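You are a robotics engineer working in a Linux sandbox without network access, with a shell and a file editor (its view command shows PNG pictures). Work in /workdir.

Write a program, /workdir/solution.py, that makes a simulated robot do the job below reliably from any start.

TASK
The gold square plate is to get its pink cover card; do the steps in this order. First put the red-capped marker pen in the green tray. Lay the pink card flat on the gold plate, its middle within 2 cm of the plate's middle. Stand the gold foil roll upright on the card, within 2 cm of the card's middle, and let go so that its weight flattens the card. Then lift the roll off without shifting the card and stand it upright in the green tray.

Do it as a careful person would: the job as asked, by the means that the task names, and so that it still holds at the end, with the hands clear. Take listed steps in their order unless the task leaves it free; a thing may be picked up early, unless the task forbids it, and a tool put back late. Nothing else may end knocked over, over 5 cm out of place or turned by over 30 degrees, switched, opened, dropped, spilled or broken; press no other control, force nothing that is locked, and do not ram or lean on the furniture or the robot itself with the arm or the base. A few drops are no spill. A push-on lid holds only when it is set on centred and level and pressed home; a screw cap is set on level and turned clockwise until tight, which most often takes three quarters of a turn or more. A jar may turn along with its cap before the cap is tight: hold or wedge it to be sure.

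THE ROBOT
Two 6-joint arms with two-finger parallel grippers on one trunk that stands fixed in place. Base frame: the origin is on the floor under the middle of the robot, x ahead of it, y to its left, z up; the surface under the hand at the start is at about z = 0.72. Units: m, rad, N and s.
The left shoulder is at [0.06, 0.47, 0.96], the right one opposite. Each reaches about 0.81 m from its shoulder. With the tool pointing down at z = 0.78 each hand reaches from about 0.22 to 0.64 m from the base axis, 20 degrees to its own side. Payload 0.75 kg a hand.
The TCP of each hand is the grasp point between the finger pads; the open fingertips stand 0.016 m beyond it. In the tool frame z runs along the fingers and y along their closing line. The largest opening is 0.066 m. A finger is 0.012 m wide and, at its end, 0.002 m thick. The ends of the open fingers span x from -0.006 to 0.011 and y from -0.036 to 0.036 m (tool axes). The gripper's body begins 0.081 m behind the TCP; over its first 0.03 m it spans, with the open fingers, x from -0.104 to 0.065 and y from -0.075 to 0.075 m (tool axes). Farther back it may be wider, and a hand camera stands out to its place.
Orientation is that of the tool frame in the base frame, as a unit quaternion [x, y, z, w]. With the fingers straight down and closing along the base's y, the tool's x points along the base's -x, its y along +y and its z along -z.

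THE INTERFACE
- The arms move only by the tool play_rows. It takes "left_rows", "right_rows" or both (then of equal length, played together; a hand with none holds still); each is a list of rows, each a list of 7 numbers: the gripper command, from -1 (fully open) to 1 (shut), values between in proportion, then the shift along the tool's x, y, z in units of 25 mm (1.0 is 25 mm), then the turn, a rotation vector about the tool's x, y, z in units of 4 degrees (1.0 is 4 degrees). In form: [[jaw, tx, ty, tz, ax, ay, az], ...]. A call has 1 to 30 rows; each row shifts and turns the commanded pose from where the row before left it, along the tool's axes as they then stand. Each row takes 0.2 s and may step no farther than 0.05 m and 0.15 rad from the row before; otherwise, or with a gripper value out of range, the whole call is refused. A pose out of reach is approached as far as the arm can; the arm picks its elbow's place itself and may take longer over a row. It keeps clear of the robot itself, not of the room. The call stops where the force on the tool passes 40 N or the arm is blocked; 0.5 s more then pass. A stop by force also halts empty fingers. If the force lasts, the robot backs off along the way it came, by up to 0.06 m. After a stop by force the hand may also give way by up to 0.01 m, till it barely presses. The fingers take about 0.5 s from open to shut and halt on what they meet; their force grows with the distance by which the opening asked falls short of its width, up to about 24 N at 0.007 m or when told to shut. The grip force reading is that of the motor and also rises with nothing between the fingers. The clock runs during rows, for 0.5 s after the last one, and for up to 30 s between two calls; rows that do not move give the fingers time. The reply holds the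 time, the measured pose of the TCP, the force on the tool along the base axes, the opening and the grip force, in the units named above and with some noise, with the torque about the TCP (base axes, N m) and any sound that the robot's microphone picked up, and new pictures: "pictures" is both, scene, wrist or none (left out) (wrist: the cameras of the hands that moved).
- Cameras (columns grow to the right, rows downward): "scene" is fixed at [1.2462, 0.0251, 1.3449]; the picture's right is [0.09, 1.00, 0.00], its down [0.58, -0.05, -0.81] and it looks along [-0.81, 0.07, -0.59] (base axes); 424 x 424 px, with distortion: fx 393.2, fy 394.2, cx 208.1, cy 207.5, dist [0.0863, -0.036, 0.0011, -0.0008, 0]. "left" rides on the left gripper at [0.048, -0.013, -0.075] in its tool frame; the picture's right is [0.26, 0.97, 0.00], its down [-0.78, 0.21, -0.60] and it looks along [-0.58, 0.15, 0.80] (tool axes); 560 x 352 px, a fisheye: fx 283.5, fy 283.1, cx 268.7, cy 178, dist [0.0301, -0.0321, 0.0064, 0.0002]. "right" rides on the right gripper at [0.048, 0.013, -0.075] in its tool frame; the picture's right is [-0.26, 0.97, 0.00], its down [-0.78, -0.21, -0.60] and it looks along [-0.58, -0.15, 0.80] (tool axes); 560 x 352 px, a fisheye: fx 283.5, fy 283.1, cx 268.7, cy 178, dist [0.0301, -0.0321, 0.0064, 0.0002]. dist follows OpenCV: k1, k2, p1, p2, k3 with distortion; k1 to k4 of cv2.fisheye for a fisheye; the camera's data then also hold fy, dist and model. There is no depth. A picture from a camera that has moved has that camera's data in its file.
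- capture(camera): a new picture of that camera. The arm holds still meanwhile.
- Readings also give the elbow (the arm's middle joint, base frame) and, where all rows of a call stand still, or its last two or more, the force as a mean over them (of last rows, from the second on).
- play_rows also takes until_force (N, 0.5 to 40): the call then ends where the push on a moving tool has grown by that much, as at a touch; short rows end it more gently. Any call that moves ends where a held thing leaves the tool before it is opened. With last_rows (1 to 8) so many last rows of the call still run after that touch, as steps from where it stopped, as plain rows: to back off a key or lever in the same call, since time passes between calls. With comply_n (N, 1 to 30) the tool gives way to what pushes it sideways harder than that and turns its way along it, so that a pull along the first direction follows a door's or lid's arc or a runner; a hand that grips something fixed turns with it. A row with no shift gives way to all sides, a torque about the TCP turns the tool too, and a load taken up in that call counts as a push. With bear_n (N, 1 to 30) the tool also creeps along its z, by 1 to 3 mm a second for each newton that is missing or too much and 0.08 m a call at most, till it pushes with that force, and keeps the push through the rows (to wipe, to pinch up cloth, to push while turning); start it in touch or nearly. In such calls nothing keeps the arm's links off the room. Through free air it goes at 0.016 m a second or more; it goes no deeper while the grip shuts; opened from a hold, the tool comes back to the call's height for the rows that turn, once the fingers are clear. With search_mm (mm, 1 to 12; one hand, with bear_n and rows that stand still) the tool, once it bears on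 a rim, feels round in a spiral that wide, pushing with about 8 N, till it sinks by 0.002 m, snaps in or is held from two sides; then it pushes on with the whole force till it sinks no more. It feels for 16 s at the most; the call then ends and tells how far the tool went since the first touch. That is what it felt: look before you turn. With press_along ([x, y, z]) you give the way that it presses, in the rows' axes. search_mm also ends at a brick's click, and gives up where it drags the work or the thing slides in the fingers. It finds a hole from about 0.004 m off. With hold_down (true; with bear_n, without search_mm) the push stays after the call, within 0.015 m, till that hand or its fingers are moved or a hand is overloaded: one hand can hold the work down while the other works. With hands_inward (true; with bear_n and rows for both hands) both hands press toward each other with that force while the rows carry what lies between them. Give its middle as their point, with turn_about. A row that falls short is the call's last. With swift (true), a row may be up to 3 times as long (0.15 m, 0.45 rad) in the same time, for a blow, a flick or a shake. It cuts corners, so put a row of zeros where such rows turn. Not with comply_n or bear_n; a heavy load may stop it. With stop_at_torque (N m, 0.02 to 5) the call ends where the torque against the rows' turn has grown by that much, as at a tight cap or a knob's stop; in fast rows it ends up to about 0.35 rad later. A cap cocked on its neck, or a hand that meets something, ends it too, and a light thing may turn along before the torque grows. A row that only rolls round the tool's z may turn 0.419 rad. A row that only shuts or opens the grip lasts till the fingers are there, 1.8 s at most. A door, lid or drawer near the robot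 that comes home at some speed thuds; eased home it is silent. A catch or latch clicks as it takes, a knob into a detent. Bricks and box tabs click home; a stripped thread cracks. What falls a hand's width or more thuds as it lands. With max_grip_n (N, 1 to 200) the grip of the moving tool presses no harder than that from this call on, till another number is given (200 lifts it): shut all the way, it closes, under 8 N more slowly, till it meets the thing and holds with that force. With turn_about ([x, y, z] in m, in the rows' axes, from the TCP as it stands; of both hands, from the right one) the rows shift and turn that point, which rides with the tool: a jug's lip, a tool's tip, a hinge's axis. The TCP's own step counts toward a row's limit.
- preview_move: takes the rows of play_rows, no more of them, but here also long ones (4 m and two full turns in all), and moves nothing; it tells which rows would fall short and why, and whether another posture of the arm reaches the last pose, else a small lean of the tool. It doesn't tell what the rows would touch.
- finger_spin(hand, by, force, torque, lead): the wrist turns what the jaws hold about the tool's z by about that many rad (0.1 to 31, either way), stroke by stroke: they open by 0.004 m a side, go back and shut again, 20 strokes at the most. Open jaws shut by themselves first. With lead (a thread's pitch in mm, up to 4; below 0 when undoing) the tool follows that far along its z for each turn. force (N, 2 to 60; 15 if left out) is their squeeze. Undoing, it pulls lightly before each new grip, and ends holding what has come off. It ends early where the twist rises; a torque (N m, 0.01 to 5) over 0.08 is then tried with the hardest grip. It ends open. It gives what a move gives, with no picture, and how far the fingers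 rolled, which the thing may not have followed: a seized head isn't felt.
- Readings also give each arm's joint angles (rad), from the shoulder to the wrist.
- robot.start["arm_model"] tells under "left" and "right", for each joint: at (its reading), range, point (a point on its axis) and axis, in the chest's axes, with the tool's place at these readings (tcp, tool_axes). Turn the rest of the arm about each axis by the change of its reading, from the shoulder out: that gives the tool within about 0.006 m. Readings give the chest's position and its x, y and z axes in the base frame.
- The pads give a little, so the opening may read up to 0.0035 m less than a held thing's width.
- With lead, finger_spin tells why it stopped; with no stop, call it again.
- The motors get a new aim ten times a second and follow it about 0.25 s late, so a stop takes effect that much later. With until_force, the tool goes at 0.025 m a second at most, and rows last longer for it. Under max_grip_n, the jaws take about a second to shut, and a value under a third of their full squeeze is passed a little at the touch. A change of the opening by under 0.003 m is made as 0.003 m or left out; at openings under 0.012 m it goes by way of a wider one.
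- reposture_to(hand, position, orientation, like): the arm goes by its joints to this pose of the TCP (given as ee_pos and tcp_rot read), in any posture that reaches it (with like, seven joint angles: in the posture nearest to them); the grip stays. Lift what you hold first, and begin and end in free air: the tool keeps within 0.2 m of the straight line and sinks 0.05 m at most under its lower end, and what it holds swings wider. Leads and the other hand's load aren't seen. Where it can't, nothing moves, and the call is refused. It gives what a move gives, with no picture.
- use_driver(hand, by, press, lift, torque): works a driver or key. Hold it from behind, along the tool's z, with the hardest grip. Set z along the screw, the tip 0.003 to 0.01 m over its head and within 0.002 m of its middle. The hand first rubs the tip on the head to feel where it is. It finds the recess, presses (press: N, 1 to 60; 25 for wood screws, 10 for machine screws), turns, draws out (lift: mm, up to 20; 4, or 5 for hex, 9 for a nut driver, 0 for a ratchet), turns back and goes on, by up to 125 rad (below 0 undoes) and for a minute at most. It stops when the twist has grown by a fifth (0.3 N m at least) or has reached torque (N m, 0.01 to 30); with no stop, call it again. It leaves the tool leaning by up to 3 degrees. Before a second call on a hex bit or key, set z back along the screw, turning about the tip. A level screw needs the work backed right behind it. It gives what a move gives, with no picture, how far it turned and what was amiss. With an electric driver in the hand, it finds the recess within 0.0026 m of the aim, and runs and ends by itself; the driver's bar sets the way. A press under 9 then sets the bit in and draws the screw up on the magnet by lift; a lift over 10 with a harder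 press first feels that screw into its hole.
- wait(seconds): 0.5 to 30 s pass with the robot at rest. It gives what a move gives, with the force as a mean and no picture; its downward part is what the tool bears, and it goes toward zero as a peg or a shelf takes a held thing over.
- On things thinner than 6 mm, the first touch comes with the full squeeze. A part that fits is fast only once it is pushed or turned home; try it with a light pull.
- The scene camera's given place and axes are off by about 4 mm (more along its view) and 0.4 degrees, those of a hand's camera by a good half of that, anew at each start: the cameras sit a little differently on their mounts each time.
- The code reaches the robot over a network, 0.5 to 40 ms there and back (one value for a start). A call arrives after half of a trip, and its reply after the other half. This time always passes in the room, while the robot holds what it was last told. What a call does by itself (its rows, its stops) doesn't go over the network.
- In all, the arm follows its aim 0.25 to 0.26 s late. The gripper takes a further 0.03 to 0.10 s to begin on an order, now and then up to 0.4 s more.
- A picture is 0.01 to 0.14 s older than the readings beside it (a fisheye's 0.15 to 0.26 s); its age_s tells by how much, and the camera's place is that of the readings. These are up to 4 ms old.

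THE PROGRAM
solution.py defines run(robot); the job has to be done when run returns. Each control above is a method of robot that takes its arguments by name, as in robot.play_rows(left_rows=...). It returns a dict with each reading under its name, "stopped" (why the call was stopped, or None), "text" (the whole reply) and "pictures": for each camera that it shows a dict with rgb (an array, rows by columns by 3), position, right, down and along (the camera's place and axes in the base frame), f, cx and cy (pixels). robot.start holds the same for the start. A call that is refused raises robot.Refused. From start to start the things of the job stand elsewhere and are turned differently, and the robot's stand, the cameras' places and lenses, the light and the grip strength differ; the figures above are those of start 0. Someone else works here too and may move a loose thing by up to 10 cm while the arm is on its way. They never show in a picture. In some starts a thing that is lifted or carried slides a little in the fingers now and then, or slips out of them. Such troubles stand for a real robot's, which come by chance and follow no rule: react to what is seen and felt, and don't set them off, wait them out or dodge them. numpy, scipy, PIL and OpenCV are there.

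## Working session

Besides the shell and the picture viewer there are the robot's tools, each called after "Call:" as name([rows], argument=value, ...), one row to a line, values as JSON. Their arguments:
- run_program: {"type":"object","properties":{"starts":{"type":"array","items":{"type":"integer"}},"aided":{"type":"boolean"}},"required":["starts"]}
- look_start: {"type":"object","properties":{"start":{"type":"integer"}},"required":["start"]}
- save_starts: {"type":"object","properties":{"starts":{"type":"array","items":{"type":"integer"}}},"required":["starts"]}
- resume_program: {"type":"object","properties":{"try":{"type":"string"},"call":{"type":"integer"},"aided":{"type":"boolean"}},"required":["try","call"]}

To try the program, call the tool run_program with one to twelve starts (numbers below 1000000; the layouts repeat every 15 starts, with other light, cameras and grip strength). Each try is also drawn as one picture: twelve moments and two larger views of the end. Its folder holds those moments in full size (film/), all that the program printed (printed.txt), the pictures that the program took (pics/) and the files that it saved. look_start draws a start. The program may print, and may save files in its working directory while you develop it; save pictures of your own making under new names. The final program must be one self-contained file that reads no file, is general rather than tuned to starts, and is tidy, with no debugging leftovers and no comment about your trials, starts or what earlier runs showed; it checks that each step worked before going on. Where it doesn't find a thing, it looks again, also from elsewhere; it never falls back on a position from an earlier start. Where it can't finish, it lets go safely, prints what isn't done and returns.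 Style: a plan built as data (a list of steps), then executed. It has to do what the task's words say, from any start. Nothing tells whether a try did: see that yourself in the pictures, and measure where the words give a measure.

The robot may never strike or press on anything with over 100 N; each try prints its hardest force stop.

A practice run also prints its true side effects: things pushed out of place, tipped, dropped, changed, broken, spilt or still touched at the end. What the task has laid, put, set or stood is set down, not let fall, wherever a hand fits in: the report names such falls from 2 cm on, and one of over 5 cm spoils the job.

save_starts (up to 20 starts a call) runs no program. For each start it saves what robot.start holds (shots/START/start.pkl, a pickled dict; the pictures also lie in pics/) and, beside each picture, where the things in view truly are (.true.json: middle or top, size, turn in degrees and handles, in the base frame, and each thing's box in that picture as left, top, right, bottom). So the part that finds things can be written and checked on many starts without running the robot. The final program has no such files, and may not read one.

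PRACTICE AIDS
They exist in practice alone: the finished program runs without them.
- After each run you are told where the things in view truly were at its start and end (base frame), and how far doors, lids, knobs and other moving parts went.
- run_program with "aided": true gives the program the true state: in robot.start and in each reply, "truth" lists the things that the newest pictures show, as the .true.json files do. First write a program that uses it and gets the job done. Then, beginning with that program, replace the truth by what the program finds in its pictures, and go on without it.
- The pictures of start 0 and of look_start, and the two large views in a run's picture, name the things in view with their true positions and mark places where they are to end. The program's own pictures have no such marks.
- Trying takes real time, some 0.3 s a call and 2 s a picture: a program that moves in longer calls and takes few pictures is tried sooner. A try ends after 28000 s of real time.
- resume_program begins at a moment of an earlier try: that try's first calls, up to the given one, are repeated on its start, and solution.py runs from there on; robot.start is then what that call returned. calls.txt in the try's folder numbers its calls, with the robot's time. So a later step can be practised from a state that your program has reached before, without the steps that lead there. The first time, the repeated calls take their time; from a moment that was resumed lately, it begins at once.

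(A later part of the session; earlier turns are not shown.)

```bash
cd /workdir && wc -l src/* && awk 'length>120 {print FILENAME": "FNR}' src/* && cat dev/build.py && cat src/a_geometry*
```

```text
  277 src/a_geometry.py
  429 src/b_vision.py
  259 src/c_arm.py
  310 src/d_planner.py
  391 src/e_job.py
 1666 total
import sys, glob
s=''.join(open(f).read().rstrip('\n')+'\n\n\n' for f in sorted(glob.glob('/workdir/src/[a-z]_*.py'))).rstrip('\n')+'\n'
if len(sys.argv)>1:
    s+=open('/workdir/dev/tail.py').read()
    for extra in sys.argv[2:]: s+='\n'+extra+'\n'
open('/workdir/solution.py','w').write(s); compile(s,'solution.py','exec'); print(s.count('\n'),'lines')
"""Cover the gold plate with the pink card, press it with the foil roll, and tidy pen and roll into the tray.

The scene camera keeps a model of where the things are. Before each grip and each release the hand's
own camera finds where the fingers truly are in that model. The job itself is PLAN, at the end.
"""
import itertools
from collections import namedtuple
from functools import partial

import cv2
import numpy as np
from scipy.spatial import ConvexHull, KDTree
from scipy.spatial.transform import Rotation

# ---------------------------------------------------------------- geometry

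TABLE = 0.72
UP = np.array([0.0, 0.0, 1.0])
deg = np.radians


class Trouble(Exception):
    """A step did not go as it should; the robot looks again and tries anew."""


class DeadEnd(Trouble):
    """The robot sees no way to go on, unless a new look shows one."""


class Pose:
    """A place p and a rotation matrix R, or a whole array of them."""

    def __init__(self, p=(0, 0, 0), R=np.eye(3)):
        self.p, self.R = np.array(p, float), np.array(R, float)

    def __matmul__(self, other):
        return Pose(self.p + (self.R @ other.p[..., None])[..., 0], self.R @ other.R)

    def __getitem__(self, index):
        return Pose(self.p[index], self.R[index])

    def inv(self):
        return Pose(-self.p @ self.R, self.R.T)

    def place(self, points):
        return points @ np.swapaxes(self.R, -1, -2) + self.p[..., None, :]

    def local(self, points):
        return (points - self.p) @ self.R

    def moved(self, shift, turn=None):
        """Shifted, and turned about its own origin, both along the outer axes."""
        return Pose(self.p + shift, self.R if turn is None else rotation(turn) @ self.R)

    def offset(self, other):
        """The shift and the turn, as six numbers, that take the other pose to this one."""
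        return np.r_[self.p - other.p, Rotation.from_matrix(self.R @ other.R.T).as_rotvec()]

    def near(self, other, shift, turn):
        offset = self.offset(other)
        return norm(offset[:3]) < shift and norm(offset[3:]) < turn

    @property
    def yaw(self):
        return bearing(self.R[..., 0])


def rotation(vector):
    return cv2.Rodrigues(np.array(vector, float))[0]


def about(axis, angle):
    i, j = (axis + 1) % 3, (axis + 2) % 3
    R = np.zeros(np.shape(angle) + (3, 3))
    R[..., axis, axis] = 1
    R[..., i, i] = R[..., j, j] = np.cos(angle)
    R[..., j, i], R[..., i, j] = np.sin(angle), -np.sin(angle)
    return R


rot_x, rot_y, rot_z = (partial(about, axis) for axis in range(3))


def pointing(heading, dip, roll=0.0):
    """Tool axes: fingers toward the heading, dipped below level; at roll 0 they close level, camera below."""
    return rot_z(heading) @ rot_y(np.pi / 2 + dip) @ rot_z(roll)


def norm(vectors):
    return np.linalg.norm(vectors, axis=-1)


def unit(vectors):
    return vectors / np.maximum(norm(vectors), 1e-12)[..., None]


def bearing(vectors):
    return np.arctan2(vectors[..., 1], vectors[..., 0])


def apart(a, b):
    """Distance between points as seen from above."""
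    return norm(a[..., :2] - b[..., :2])


def excess(value, start, scale):
    """A cost that is nil up to start and reaches 1 a scale farther on; a scale below 0 counts downward."""
    return np.maximum((value - start) / scale, 0) ** 2


def block(*axes):
    """All combinations of the given values, one to a row."""
    return np.array(list(itertools.product(*axes)), float).reshape(-1, len(axes))


def rounded(length, width, corner, z):
    """Points round a level rectangle with round corners."""
    angles = np.concatenate([np.linspace(k, k + 1, 4) * np.pi / 2 for k in range(4)])
    signs = np.repeat([[1, 1], [-1, 1], [-1, -1], [1, -1]], 4, axis=0)
    xy = signs * [length / 2 - corner, width / 2 - corner] + corner * np.c_[np.cos(angles), np.sin(angles)]
    return np.c_[xy, np.full(len(xy), z)]


def turned(profile, sides=24):
    """Points on a body turned about z, from (z, radius) pairs."""
    angles = np.arange(sides) * 2 * np.pi / sides
    return np.vstack([np.c_[r * np.cos(angles), r * np.sin(angles), np.full(sides, z)] for z, r in profile])


# ---------------------------------------------------------------- the things

GREY = 0
COLOURS = PINK, GOLD, GREEN, RED, WHITE = range(1, 6)

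# half: half of the size; parts: convex pieces with their colours; yaws: the turns that look different.
Shape = namedtuple('Shape', 'half parts yaws saturation')
SHAPES = {
    'tray': Shape(np.array([0.125, 0.090, 0.0175]),
                  [(GREEN, np.vstack([rounded(0.250, 0.180, 0.015, 0.0175), rounded(0.250, 0.180, 0.015, 0.0145),
                                      rounded(0.230, 0.160, 0.010, -0.0175)]))],
                  deg([0, 45, 90, 135]), (0.2, 1.0)),
    'card': Shape(np.array([0.0635, 0.038, 0.001]),
                  [(PINK, block((-0.0635, 0.0635), (-0.038, 0.038), (-0.0008, 0.0008)))],
                  deg([0, 45, 90, 135]), (0.1, 1.0)),
    'roll': Shape(np.array([0.028, 0.028, 0.0415]),
                  [(GOLD, turned([(-0.0405, 0.028), (0.0405, 0.028)]))],
                  deg([0]), (0.56, 1.0)),
    'plate': Shape(np.array([0.043, 0.043, 0.0045]),
                   [(GOLD, np.vstack([rounded(0.086, 0.086, 0.004, -0.0045), rounded(0.086, 0.086, 0.004, 0.002),
                                      rounded(0.082, 0.082, 0.003, 0.0045)]))],
                   deg([0, 30, 60]), (0.1, 0.62)),
    'pen': Shape(np.array([0.0675, 0.009, 0.009]),
                 [(RED, np.vstack([turned([(0.0203, 0.009), (0.0633, 0.009), (0.0675, 0.007)], 16)[:, [2, 0, 1]],
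                                   block((0.024, 0.061), [-0.0106], (-0.002, 0.002))])),
                  (RED, turned([(-0.0675, 0.008), (-0.060, 0.0086)], 16)[:, [2, 0, 1]]),
                  (WHITE, turned([(-0.060, 0.0086), (0.0183, 0.0086)], 16)[:, [2, 0, 1]])],
                 deg(range(0, 360, 45)), (0.0, 1.0)),
}
BODY = {name: np.vstack([points for _, points in shape.parts]) for name, shape in SHAPES.items()}
SURFACE = {'pen': turned([(along, 0.009) for along in np.linspace(-0.0675, 0.0675, 10)], 4)[:, [2, 0, 1]],
           'card': block(np.linspace(-0.0635, 0.0635, 7), np.linspace(-0.038, 0.038, 5), [0]),
           'roll': turned([(along, 0.028) for along in np.linspace(-0.0415, 0.0415, 4)], 12)}
AXIS = {'pen': 0, 'roll': 2}
ROLL_TOP = TABLE + 2 * SHAPES['roll'].half[2]
TRAY_FLOOR = TABLE + 0.004
TRAY_MOUTH = rounded(0.228, 0.158, 0.010, 0.0175)
TRAY_INSIDE = np.array([0.111, 0.076])


def upright(pose):
    """Whether a thing is the right way up: the roll's z is the end at which its cardboard core shows."""
    return pose.R[2, 2] > np.cos(deg(10))


def on_end(roll):
    return abs(roll.R[2, 2]) > np.cos(deg(10))


def levelled(name, pose):
    """The nearest attitude in which a thing can rest."""
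    if name != 'roll':
        return Pose(pose.p, rot_z(pose.yaw))
    axis = pose.R[:, 2]
    return Pose(pose.p, rot_z(bearing(axis)) @ rot_y(np.pi / 2 * (1 - np.sign(axis[2]) * (abs(axis[2]) > 0.7))))


def span(name, pose):
    """The heights of a thing's lowest and highest points."""
    half, up = SHAPES[name].half, np.abs(pose.R[2])
    reach = half @ up
    if name in AXIS:
        reach = half[AXIS[name]] * up[AXIS[name]] + half[1] * norm(np.delete(up, AXIS[name]))
    return pose.p[2] - reach, pose.p[2] + reach


def gap(name, pose, points):
    """Distance of points from a thing; below zero inside it. The tray counts as its four walls."""
    local, half = np.abs(pose.local(points)), SHAPES[name].half
    beyond = local - half
    if name == 'roll':
        beyond[..., 0], beyond[..., 1] = norm(local[..., :2]) - half[0], -1
    if name == 'tray':
        inner = (TRAY_INSIDE - local[..., :2]).min(-1)
        beyond[..., 0] = np.where(inner > 0, inner, beyond[..., 0])
    return norm(np.maximum(beyond, 0)) + np.minimum(beyond.max(-1), 0)


def gap_from_above(name, pose, points):
    return gap(name, pose, points * [1, 1, 0] + pose.p * UP)


def in_tray(things, points):
    return (np.abs(things['tray'].local(points)[..., :2]) < TRAY_INSIDE + 0.004).all(-1)


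def support(name, spot, things):
    """The height of the table, or of what lies on it and would bear a thing whose middle is over that spot."""
    height, overhang = TABLE, 0.036 if name == 'card' else 0.0
    bearers = {'card': ('plate',), 'roll': ('plate', 'card'), 'pen': ('plate', 'card')}.get(name, ())
    for other in set(bearers) & set(things):
        if things[other].p[2] < TABLE + 0.02 and gap_from_above(other, things[other], spot) < overhang:
            height = max(height, span(other, things[other])[1])
    if bearers and 'tray' in things and in_tray(things, spot):
        height = max(height, TRAY_FLOOR)
    return height


def propped(pen, things):
    """The pen level or, if it lies across the tray's rim, leaning on that."""
    along, level = np.linspace(-1, 1, 28) * SHAPES['pen'].half[0], rot_z(pen.yaw)
    beyond = along[in_tray(things, pen.p + np.outer(along, level[:, 0])) != in_tray(things, pen.p)]
    tilt = -np.sign(beyond[0]) * np.arctan(0.033 / (along[-1] + np.abs(beyond).min())) if len(beyond) > 3 else 0.0
    return Pose(pen.p, level @ rot_y(tilt))


def on_roll(name, pose):
    return name == 'card' and abs(pose.p[2] - ROLL_TOP) < 0.005


def roll_under(card, things):
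    return gap('card', card, things['roll'].p + SHAPES['roll'].half[2] * UP) < 0.004


# ---------------------------------------------------------------- the hand's shape, in the tool frame

OPEN = 0.066
FINGER = np.array([[9.5, 0, 16], [0, 0, 16], [9.5, 2, 16], [0, 2, 16],
                   [21, 4.5, -36], [21, 23, -36], [-24, 6, -52], [-18, 24, -52]]) / 1000
KNUCKLE = np.vstack([block((0.028, -0.010), (0.005, 0.025), (-0.042, -0.056)),
                     block((0.016, -0.030), (0.005, 0.030), (-0.056, -0.081))])
HAND_BODY = [block((-0.028, 0.028), (-0.075, -0.04, 0.0, 0.04, 0.075), (-0.081, -0.111)),
             block((0.030, 0.068), (-0.03, 0.0, 0.03), (-0.075, -0.115)),
             block((-0.060, -0.104), (-0.025, 0.025), (-0.081, -0.130)),
             block((-0.038, 0.038), (-0.038, 0.038), (-0.12, -0.16, -0.20, -0.23))]
# Straight edges of an open finger, by which a hand's camera finds how it sits on its mount.
FINGER_EDGES = np.array([[[-0.2, 32.7, 15.1], [-19.3, 37.9, -38.9]], [[8.6, 35.2, 16.7], [17.3, 52.0, -25.1]],
                         [[9.6, 32.8, 15.0], [0.8, 32.6, 14.8]], [[3.2, 35.0, -4.5], [9.8, 37.2, -34.0]]]) / 1000


def finger_parts(opening):
    return [(part + [0, opening / 2, 0]) * [1, side, 1] for side in (1, -1) for part in (FINGER, KNUCKLE)]


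def filled(corners):
    """A convex part's corners with the points midway between them."""
    return np.unique((corners[:, None] + corners).reshape(-1, 3) / 2, axis=0)


def finger_points(opening):
    points = np.vstack([filled(FINGER), KNUCKLE]) + [0, opening / 2, 0]
    return np.vstack([points, points * [1, -1, 1]])


BODY_POINTS = np.vstack(HAND_BODY)
PAD, TIP = np.array([0.004, 0.0, 0.008]), np.array([0.005, 0.0, 0.016])
```

```bash
cd /workdir && cat src/b_vision*
```

```text
# ---------------------------------------------------------------- pictures

def sample(image, uv):
    """The image's values at sub-pixel places given as (rows, columns, 2)."""
    return cv2.remap(image, uv.astype(np.float32), None, cv2.INTER_LINEAR, borderMode=cv2.BORDER_REPLICATE)


def grown(mask, pixels):
    disc = cv2.getStructuringElement(cv2.MORPH_ELLIPSE, (2 * pixels + 1, 2 * pixels + 1))
    return cv2.dilate(mask.astype(np.uint8), disc) > 0


def opened(mask, pixels):
    """A mask without its thin parts."""
    return grown(~grown(~mask, pixels), pixels)


def distance_to(mask):
    return cv2.distanceTransform((~mask).astype(np.uint8), cv2.DIST_L2, 3)


def linked(mask, seeds):
    """The blobs of a mask that meet the seeds."""
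    _, blobs = cv2.connectedComponents(mask.astype(np.uint8))
    return mask & np.isin(blobs, blobs[seeds])


def in_work_area(points):
    return (points[..., 0] > 0.1) & (points[..., 0] < 0.95) & (np.abs(points[..., 1]) < 1.0)


class Lens:
    """Turns pixels into rays of the camera's own frame, and back."""

    def __init__(self, picture):
        self.fisheye = picture['model'] == 'fisheye'
        self.f, self.dist = picture['f'], np.array(picture['dist'], float)
        self.K = np.array([[self.f, 0, picture['cx']], [0, picture['fy'], picture['cy']], [0, 0, 1]])
        self.shape = picture['rgb'].shape[:2]

    def rays(self, uv):
        undistort = cv2.fisheye.undistortPoints if self.fisheye else cv2.undistortPoints
        xy = undistort(np.array(uv, float).reshape(-1, 1, 2), self.K, self.dist)[:, 0]
        return unit(np.c_[xy, np.ones(len(xy))])

    def pixels(self, points):
        k, off_axis = self.dist, np.maximum(np.hypot(points[:, 0], points[:, 1]), 1e-9)
        angle = np.arctan2(off_axis, points[:, 2])
        if self.fisheye:
            a2 = np.minimum(angle, 1.3) ** 2
            xy = points[:, :2] * (angle * (1 + a2 * np.polyval(k[3::-1], a2)) / off_axis)[:, None]
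        else:
            xy = points[:, :2] * (np.tan(np.minimum(angle, 1.3)) / off_axis)[:, None]
            x, y = np.clip(xy, -0.8, 0.8).T
            r2 = x * x + y * y
            xy = xy * (1 + k[0] * r2 + k[1] * r2 ** 2)[:, None] + np.c_[
                2 * k[2] * x * y + k[3] * (r2 + 2 * x * x), k[2] * (r2 + 2 * y * y) + 2 * k[3] * x * y]
        return xy @ self.K[:2, :2] + self.K[:2, 2]


def silhouette(points):
    """The corners, in order, of a convex body's outline as seen from the origin."""
    directions = unit(points)
    pole = unit(directions.mean(0))
    for _ in range(20):
        lean = directions @ pole
        if lean.min() > 0.1:
            break
        pole = unit(pole + 0.2 * directions[lean.argmin()])
    across = unit(np.cross(pole, [0.6, 0.8, 0.01]))
    flat = directions @ np.c_[across, np.cross(pole, across)] / np.maximum(directions @ pole, 0.02)[:, None]
    return points[cv2.convexHull(flat.astype(np.float32), returnPoints=False)[:, 0]]


def near_end(roll, camera):
    """Which end of the roll is turned to the camera: 1 for its top, -1 for its foot."""
    return np.sign(roll.local(camera.p)[2])


def end_ring(roll, camera, radius=0.0262):
    """A ring on that end of the roll; within the widest, glare can take the foil's colour away."""
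    return turned([(0.0405 * near_end(roll, camera), radius)])


def picture_pose(picture):
    return Pose(picture['position'], np.array([picture['right'], picture['down'], picture['along']]).T)


Outline = namedtuple('Outline', 'rays normals beside')
# Colours are measured against the table's; foil that is this much brighter in all of them shows only the lamp.
GLARE = 1.6


class View:
    """A picture sorted into the things' colours. A hand's view has a mount: its pose in the tool frame."""

    def __init__(self, picture, camera, blockers, mount=None):
        self.lens, self.camera, self.mount = Lens(picture), camera, mount
        rows, columns = np.indices(self.lens.shape)
        self.hidden = grown(self.mask(blockers, camera), 5)
        self.hidden[[0, 1, -2, -1]] = self.hidden[:, [0, 1, -2, -1]] = True
        if self.lens.fisheye:
            self.hidden |= np.hypot(columns - picture['cx'], rows - picture['cy']) > 1.07 * self.lens.f
        rgb = cv2.GaussianBlur(picture['rgb'].astype(np.float32), (0, 0), 0.7)
        self.rgb = rgb / self.table_colour(rgb, np.c_[columns[::8, ::8].ravel(), rows[::8, ::8].ravel()])
        self.labels, self.saturation = self.sort_colours()
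        self.outlines = {colour: self.trace(colour) for colour in COLOURS}

    def mask(self, bodies, camera):
        """The pixels that convex bodies cover."""
        mask = np.zeros(self.lens.shape, np.uint8)
        for body in bodies:
            corners = silhouette(camera.local(body))
            edges = np.linspace(corners, np.roll(corners, -1, 0), 6, endpoint=False, axis=1).reshape(-1, 3)
            if (unit(edges)[:, 2] > 0.3).any():
                cv2.fillPoly(mask, [np.round(self.lens.pixels(edges) * 8).astype(np.int32)], 1, shift=3)
        return mask > 0

    def on_plane(self, uv, height):
        """Where pixels meet a level plane; far away for those that look above it."""
        rays = self.lens.rays(uv) @ self.camera.R.T
        return self.camera.p + rays * ((height - self.camera.p[2]) / np.minimum(rays[:, 2], -1e-3))[:, None]

    def table_colour(self, rgb, uv):
        uv = uv[~self.hidden[uv[:, 1], uv[:, 0]]]
        on_table = in_work_area(self.on_plane(uv, TABLE))
        colours = rgb[uv[:, 1], uv[:, 0]] + 1
        dull = (np.ptp(colours, axis=1) < 0.33 * colours.max(1)) & (colours.max(1) < 200)
        colours = colours[next(keep for keep in (dull & on_table, dull, dull | True) if keep.sum() > 30)]
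        brightness = colours.mean(1, keepdims=True)
        return (np.median(colours / brightness, 0) * np.median(brightness)).astype(np.float32)

    def sort_colours(self):
        hue, saturation, value = cv2.split(cv2.cvtColor(self.rgb, cv2.COLOR_RGB2HSV))
        chroma = saturation * value
        labels = np.zeros(self.lens.shape, np.uint8)
        labels[(hue > 295) & (hue <= 343) & (saturation > 0.17) & (chroma > 0.22)] = PINK
        labels[(hue > 100) & (hue < 175) & (saturation > 0.22) & (chroma > 0.10)] = GREEN
        red = ((hue > 343) | (hue < 13)) & (saturation > 0.38) & (chroma > 0.3)
        labels[red & ~grown(labels == PINK, 1) | red & (saturation > 0.5)] = RED
        gold = (hue > 17) & (hue < 65) & (saturation > np.where(value > 1.6, 0.1, 0.22)) & (chroma > 0.20)
        labels[gold] = GOLD
        # Foil turns olive in the tray and red on the card, and the cap orange: such hues go with the nearest pure one.
        warm, thin = ((hue > 343) | (hue < 108)) & (saturation > 0.4) & (chroma > 0.08), 2 if self.mount else 1
        pure_gold = opened(gold & (hue > 26), thin)
        pure_red = opened(red & (saturation > 0.5) & ((hue > 343) | (hue < 5)), thin)
        golden = distance_to(pure_gold) < distance_to(pure_red)
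        labels[linked(opened(gold | warm, thin), pure_gold) & golden] = GOLD
        labels[linked(warm | gold, pure_red) & ~golden & ((hue > 343) | (hue < 65))] = RED
        around = cv2.morphologyEx(value, cv2.MORPH_OPEN, np.ones((71, 71) if self.mount else (19, 19)))
        white = np.isin(labels, (GREY, GOLD)) & (saturation < 0.25) & (value > 1.55 * around) & (value > 1.4)
        labels[linked(white, grown(labels == RED, 6 if self.mount else 3))] = WHITE
        if self.mount:
            labels[(labels == RED) & ~linked(labels == RED, opened(labels == RED, 2))] = GREY
        for colour in COLOURS:
            _, blobs, stats, _ = cv2.connectedComponentsWithStats((labels == colour).astype(np.uint8))
            labels[(labels == colour) & (stats[blobs, cv2.CC_STAT_AREA] < 8)] = GREY
        return labels, saturation

    def trace(self, colour):
        """Sub-pixel points along the sharp outer edges of a colour, with their normals and the pixels beside them."""
        mask = (opened(self.labels == colour, 1) if self.mount else self.labels == colour).astype(np.uint8)
        contours, _ = cv2.findContours(mask, cv2.RETR_EXTERNAL, cv2.CHAIN_APPROX_NONE)
        points = np.vstack([c[::3 if self.mount else 1, 0] for c in contours] + [np.zeros((0, 2), int)])
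        points = points[~self.hidden[points[:, 1], points[:, 0]]]
        if len(points) == 0:
            return None
        cv2.drawContours(mask, contours, -1, 1, -1)
        soft = cv2.GaussianBlur(mask.astype(np.float32), (0, 0), 1.8)
        normals = -unit(np.stack([cv2.Sobel(soft, -1, *d)[points[:, 1], points[:, 0]] for d in ((1, 0), (0, 1))], 1))
        line = points[:, None] + normals[:, None] * np.r_[-7, np.arange(-2.0, 3.01, 0.5), 8][:, None]
        profile = sample(self.rgb, line)
        near, far = (norm(profile[:, i] - profile[:, -1 - i]) for i in (1, 0))
        sharp = (near > 0.55 * far) & (near > 0.1 * norm(profile[:, 1]))
        profile = profile[:, 1:-1] - (colour != WHITE) * 0.8 * profile[:, 1:-1].mean(2, keepdims=True)
        step = profile[:, 0] - profile[:, -1]
        share = np.einsum('nkc,nc->nk', profile - profile[:, -1:], step) / ((step ** 2).sum(1)[:, None] + 1e-9)
        edge = points + normals * (0.5 * np.clip(share, 0, 1).sum(1) - 2.25)[:, None]
        outside = np.clip(np.round(line[sharp, -2]).astype(int), 0, np.array(self.lens.shape[::-1]) - 1)
        rays = self.lens.rays(edge)
        normals = unit(np.cross(self.lens.rays(edge + normals[:, ::-1] * [-1, 1]) - rays, rays))
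        return Outline(rays[sharp], normals[sharp], (outside[:, 1], outside[:, 0])) if sharp.any() else None

    def seen_from(self, poses):
        return self.camera if self.mount is None or 'hand' not in poses else poses['hand'] @ self.mount

    def cover(self, name, poses):
        """The pixels that show something which would hide this thing."""
        camera, own = self.seen_from(poses), poses[name]
        cover = np.zeros(self.lens.shape, bool)
        for other in set(poses) & set(SHAPES) - {name}:
            pose, tints = poses[other], [tint for tint, _ in SHAPES[other].parts if tint != SHAPES[name].parts[0][0]]
            sights = np.array([own.p, pose.p]) - camera.p
            sizes = norm(np.array([SHAPES[name].half, SHAPES[other].half])) / norm(sights)
            if norm(np.subtract(*unit(sights))) > sizes.sum():
                continue
            if other == 'tray' and in_tray(poses, own.p):
                cover |= (self.labels == GREEN) & ~self.mask([pose.place(TRAY_MOUTH)], camera)
            elif pose.p[2] > span(name, own)[1] or (np.diff(norm(sights)) < 0 and own.p[2] < span(other, pose)[1]):
                cover |= np.isin(self.labels, tints) & (self.saturation >= SHAPES[other].saturation[0])
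                cover |= self.mask([pose.place(BODY[other])], camera)
        return cover

    def evidence(self, name, poses):
        """The share of a thing that should be in sight, and how well the picture bears it out (up to 1)."""
        camera, pose = self.seen_from(poses), poses[name]
        parts = [(colour, pose.place(points)) for colour, points in SHAPES[name].parts if colour != WHITE
                 or self.mount is None]
        wanted = np.max([colour * self.mask([points], camera) for colour, points in parts], 0)
        inside = wanted != GREY
        if inside.sum() < 20:
            return 0.0, 0.0
        coloured = np.isin(self.labels, [colour for colour, _ in parts])
        covered = self.hidden | grown(self.cover(name, poses), 1)
        if name == 'roll':
            end = self.mask([pose.place(end_ring(pose, camera))], camera)
            covered |= end if self.mount else grown(opened(end & (self.rgb.min(2) > GLARE), 1), 5)
        core = inside & ~grown(~inside, 1) & ~covered
        if core.sum() < 15:
            return 0.0, 0.0
        twin = {'roll': 'plate', 'plate': 'roll'}.get(name)
        if twin in poses:
            covered = covered | grown(self.mask([poses[twin].place(BODY[twin])], camera), 3)
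        ring = grown(inside, 5) & ~grown(inside, 2) & ~covered
        match = (self.labels == wanted)[core].mean() - 2 * (coloured[ring].mean() if ring.any() else 0.0)
        lowest, highest = SHAPES[name].saturation
        if (core & coloured).any() and not lowest <= np.median(self.saturation[core & coloured]) <= highest:
            match -= 0.45
        corners = self.lens.pixels(camera.local(np.vstack([points for _, points in parts])))
        framed = ((corners >= 0) & (corners < self.lens.shape[::-1])).all(1).mean()
        return max(framed, 0.2) * core.sum() / (inside & ~grown(~inside, 1)).sum(), match

    def shows_core(self, poses):
        """1 if the roll's near end shows its cardboard core, which is bluer than foil; -1 if it is plain; else 0."""
        roll, camera = poses['roll'], self.seen_from(poses)
        rings = roll.place(np.vstack([end_ring(roll, camera, radius) for radius in (0.005, 0.020)]))
        uv = self.lens.pixels(camera.local(rings)).reshape(2, -1, 2)
        covered = sample((self.hidden | self.cover('roll', poses)).astype(np.float32), uv).mean()
        if covered > 0.1 or near_end(roll, camera) * unit(camera.p - rings.mean(0)) @ roll.R[:, 2] < 0.3:
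            return 0
        inner, outer = np.median(sample(self.rgb[..., 2] / (self.rgb[..., 0] + 0.001), uv), 1)
        return int(inner > max(0.47, outer + 0.1)) - int(max(inner, outer) < 0.4)


def finger_contrast(picture, mount):
    """How sharp the picture is across the open fingers' edges, for each trial shift of the camera's mount."""
    lens = Lens(picture)
    ends = np.vstack([FINGER_EDGES, FINGER_EDGES * [1, -1, 1]])
    counts = np.ceil(np.linalg.norm(ends[:, 1] - ends[:, 0], axis=1) / 0.003).astype(int) + 3
    points = np.vstack([np.linspace(a, b, n + 2)[1:-1] for (a, b), n in zip(ends, counts)])
    along = np.repeat(unit(ends[:, 1] - ends[:, 0]), counts, axis=0)
    uv = lens.pixels(mount.local(points))
    normals = unit(lens.pixels(mount.local(points + 0.001 * along)) - uv)[:, ::-1] * [-1, 1]
    slopes = np.stack([((lens.pixels(mount.local(points - 0.001 * axis)) - uv) * normals).sum(1) / 0.001
                       for axis in np.eye(3)], 1)
    grey = np.log(cv2.GaussianBlur(picture['rgb'].astype(np.float32).mean(2), (0, 0), 1.0) + 12)
    steps = np.arange(-60, 60.1, 0.5)
    profile = sample(grey, uv[:, None] + normals[:, None] * steps[:, None])
    sharpness = np.sqrt(np.abs(np.gradient(profile, axis=1)) + 0.004)
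    index = np.clip(np.round((MOUNT_SHIFTS @ slopes.T - steps[0]) * 2).astype(int), 0, len(steps) - 1)
    return sharpness[np.arange(len(points)), index].mean(1)


MOUNT_SHIFTS = block(*[np.arange(-0.008, 0.0081, 0.0005)] * 3)


# ---------------------------------------------------------------- fitting the model to pictures

SHAPE_ERROR = 0.0006


def slack(shift, lift, tilt, turn):
    """How far a pose may be off, as a covariance: sideways and upward in m, tilted and turned in degrees."""
    return np.diag([shift, shift, lift, deg(tilt), deg(tilt), deg(turn)]) ** 2


def resting_slack(name, pose, shift, turn):
    """A resting thing may only slide and turn; a standing roll looks the same however it is turned."""
    return slack(shift, 1e-5, 0.01, 0.01 if name == 'roll' and on_end(pose) else turn)


def match_outline(view, camera, body, outline, side, scale):
    """For outline points: their miss in pixels from a convex body's outline, its normal there and its point.

    The colour lies inside that outline if side is 1, and outside it if side is -1.
    """
    corners = silhouette(camera.local(body))
    following = np.roll(corners, -1, 0)
    normals = unit(np.cross(corners, following))
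    normals *= -np.sign((normals @ corners.mean(0)).sum())
    misses = view.lens.f * outline.rays @ normals.T
    agreement = side * outline.normals @ normals.T
    edge = (misses - 6 * scale * (1 - agreement)).argmax(1)
    each = np.arange(len(edge))
    a, b, normal = corners[edge], following[edge], normals[edge]
    across = np.cross(outline.rays, normal)
    from_a, from_b = (a * across).sum(1), (b * across).sum(1)
    point = a + (b - a) * np.clip(from_a / (from_a - from_b + 1e-12), 0, 1)[:, None]
    miss = misses[each, edge]
    distance = np.maximum(np.abs(miss), misses.max(1)) + np.where(agreement[each, edge] < 0.75, 1e3, 0)
    return miss, distance, normal @ camera.R.T, camera.place(point)


Part = namedtuple('Part', 'name points side usable')
Fit = namedtuple('Fit', 'poses slacks score')


def parts_of_colour(view, colour, poses):
    """The parts that may own a colour's edge points, each with the points at which nothing hides it."""
    parts = [(name, points, 1) for name in poses if name in SHAPES for tint, points in SHAPES[name].parts
             if tint == colour]
    if colour == GOLD and 'roll' in poses and view.mount:
        parts.append(('roll', end_ring(poses['roll'], view.seen_from(poses)), -1))
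    return [Part(*part, ~view.cover(part[0], poses)[view.outlines[colour].beside]) for part in parts]


def fit(views, prior, slacks, scales, held=None, start=None):
    """Move the poses named in slacks, 'hand' among them, till the things' outlines lie on the pictures' edges.

    Scales tell, round by round, how many mm off an edge may be. The held thing rides with the hand, and its
    slack is along the hand's axes. Returns the poses, the slack left in them, and how much they explain.
    """
    poses = dict(start or prior)
    columns = {name: slice(6 * i, 6 * i + 6) for i, name in enumerate(slacks)}
    colours = {tint for name in (SHAPES if 'hand' in slacks else slacks) for tint, _ in SHAPES[name].parts}
    pieces = [(view, view.outlines[colour], parts_of_colour(view, colour, poses))
              for view in views for colour in colours if view.outlines[colour]]
    for scale in scales:
        normal_matrix, gradient, score = np.zeros((6 * len(slacks),) * 2), np.zeros(6 * len(slacks)), 0.0
        for name, spread in slacks.items():
            expected, axes = prior[name], np.eye(3)
            if name == held:
                expected, axes = poses['hand'] @ prior['hand'].inv() @ expected, poses['hand'].R
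            axes, offset = np.kron(np.eye(2), axes), poses[name].offset(expected)
            weight = axes @ np.linalg.inv(spread) @ axes.T
            normal_matrix[columns[name], columns[name]] = weight
            gradient[columns[name]] = weight @ offset
            score -= offset @ weight @ offset
        for view, outline, parts in pieces:
            camera = view.seen_from(poses)
            widths = np.clip([0.001 * scale * view.lens.f / norm(poses[part.name].p - camera.p) for part in parts],
                             2 if view.mount else 1, 40)
            matches = [match_outline(view, camera, poses[part.name].place(part.points), outline, part.side, width)
                       for part, width in zip(parts, widths)]
            owner = np.argmin([distance for _, distance, _, _ in matches], 0) if parts else None
            for i, (part, (miss, distance, normal, point), width) in enumerate(zip(parts, matches, widths)):
                weight = ((owner == i) & part.usable) * np.maximum(1 - (distance / (2.5 * width)) ** 2, 0) ** 2
                score += weight.sum()
                magnified = view.lens.f / norm(point - camera.p)
                weight *= (12 if view.mount else 3) / (weight.sum() + 25)
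                weight /= max(1.0, width / 4) ** 2 + (SHAPE_ERROR * magnified) ** 2
                push = -normal * magnified[:, None]
                jacobian = np.zeros((len(miss), len(gradient)))
                for mover, share in ((part.name, 1), ('hand', (part.name == held) - (view.mount is not None))):
                    if mover in slacks:
                        jacobian[:, columns[mover]] = share * np.c_[push, np.cross(point - poses[mover].p, push)]
                normal_matrix += jacobian.T @ (jacobian * weight[:, None])
                gradient += jacobian.T @ (miss * weight)
        step, hand = -np.linalg.solve(normal_matrix, gradient), poses.get('hand')
        for name in slacks:
            poses[name] = poses[name].moved(step[columns[name]][:3], step[columns[name]][3:])
        if held:
            poses[held] = poses['hand'] @ hand.inv() @ poses[held]
    covariance = np.linalg.inv(normal_matrix)
    return Fit(poses, {name: covariance[part, part] for name, part in columns.items()}, score)


def set_on(height, name, pose):
    return pose.moved((height - span(name, pose)[0]) * UP)


def rested(view, name, pose, things, height=None):
    """Fit a thing that rests on something, from a guess; returns its pose, share in sight and match."""
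    for scales in ((22, 15, 9, 6, 4, 2, 2), (4, 3, 2, 2)):
        if name == 'pen' and 'tray' in things:
            pose = propped(pose, things)
        pose = set_on(height or support(name, pose.p, things), name, pose)
        pose = fit([view], {**things, name: pose}, {name: resting_slack(name, pose, 0.05, 60)}, scales).poses[name]
    return (pose, *view.evidence(name, {**things, name: pose}))


def search(view, name, things):
    """Look all over a picture for a thing, in each way that it can rest; returns its pose or None."""
    others = {other: pose for other, pose in things.items() if other != name}
    shape = SHAPES[name]
    attitudes = list(rot_z(shape.yaws))
    if name == 'roll':
        attitudes += list(rot_z(deg([0, 45, 90, 135])) @ rot_y(np.pi / 2))
    heights = [None, ROLL_TOP] if name == 'card' else [None]
    mask = view.labels == shape.parts[0][0]
    blobs = [mask]
    if shape.parts[0][0] == GOLD:
        blobs.append(mask & (view.saturation > shape.saturation[0]) & (view.saturation < shape.saturation[1]))
    if name == 'card':
        blobs.append(grown(mask, int(0.035 * view.lens.f / norm(view.camera.p - [0.5, 0, TABLE]))))
    seeds = []
    for blob in blobs:
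        _, _, stats, centres = cv2.connectedComponentsWithStats(blob.astype(np.uint8))
        for area, centre in zip(stats[1:, cv2.CC_STAT_AREA], centres[1:]):
            spot = view.on_plane(centre, TABLE + shape.half[2])[0]
            size = area * (norm(spot - view.camera.p) / view.lens.f) ** 2
            if in_work_area(spot) and size > 0.15 * shape.half[0] * shape.half[1] and all(
                    norm(centre - seed) > 3 for _, seed in seeds):
                seeds.append((size, centre))
    best, best_score = None, 0.0
    for (_, centre), height, R in itertools.product(sorted(seeds, key=lambda s: -s[0])[:6], heights, attitudes):
        spot = view.on_plane(centre, (height or TABLE) + shape.half[2])[0]
        pose, share, match = rested(view, name, Pose(spot - (0.042 * R[:, 0] if name == 'pen' else 0), R), others,
                                    height)
        cored = name == 'roll' and view.shows_core({**others, name: pose}) > 0
        score = match + 0.2 * share + 0.05 * upright(pose) + 0.25 * cored
        borne = height is None or 'roll' not in things or roll_under(pose, things)
        if share > 0.2 and match > 0.65 and score > best_score and borne and in_work_area(pose.p):
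            best, best_score = pose, score
    return best


TABLE_SPOTS = block(np.arange(20, 170) * 0.005, np.arange(-170, 170) * 0.005, [TABLE])


def clutter(view, things, before):
    """Which of the table's spots do not look plain and empty; where the view is blocked they stay as before."""
    shade = np.log(cv2.GaussianBlur(view.rgb, (0, 0), 0.8) + 0.15)
    edges = np.hypot(cv2.Sobel(shade, -1, 1, 0), cv2.Sobel(shade, -1, 0, 1)).max(2) / 8
    blocked = view.hidden | grown(view.mask([pose.place(BODY[name]) for name, pose in things.items()], view.camera), 5)
    uv = view.lens.pixels(view.camera.local(TABLE_SPOTS)).reshape(-1, 100, 2)
    blocked, busy = (sample(mask.astype(np.float32), uv).ravel() > 0.3
                     for mask in (blocked, (edges > 0.055) | (view.labels != GREY)))
    return np.where(blocked, before, busy)
```

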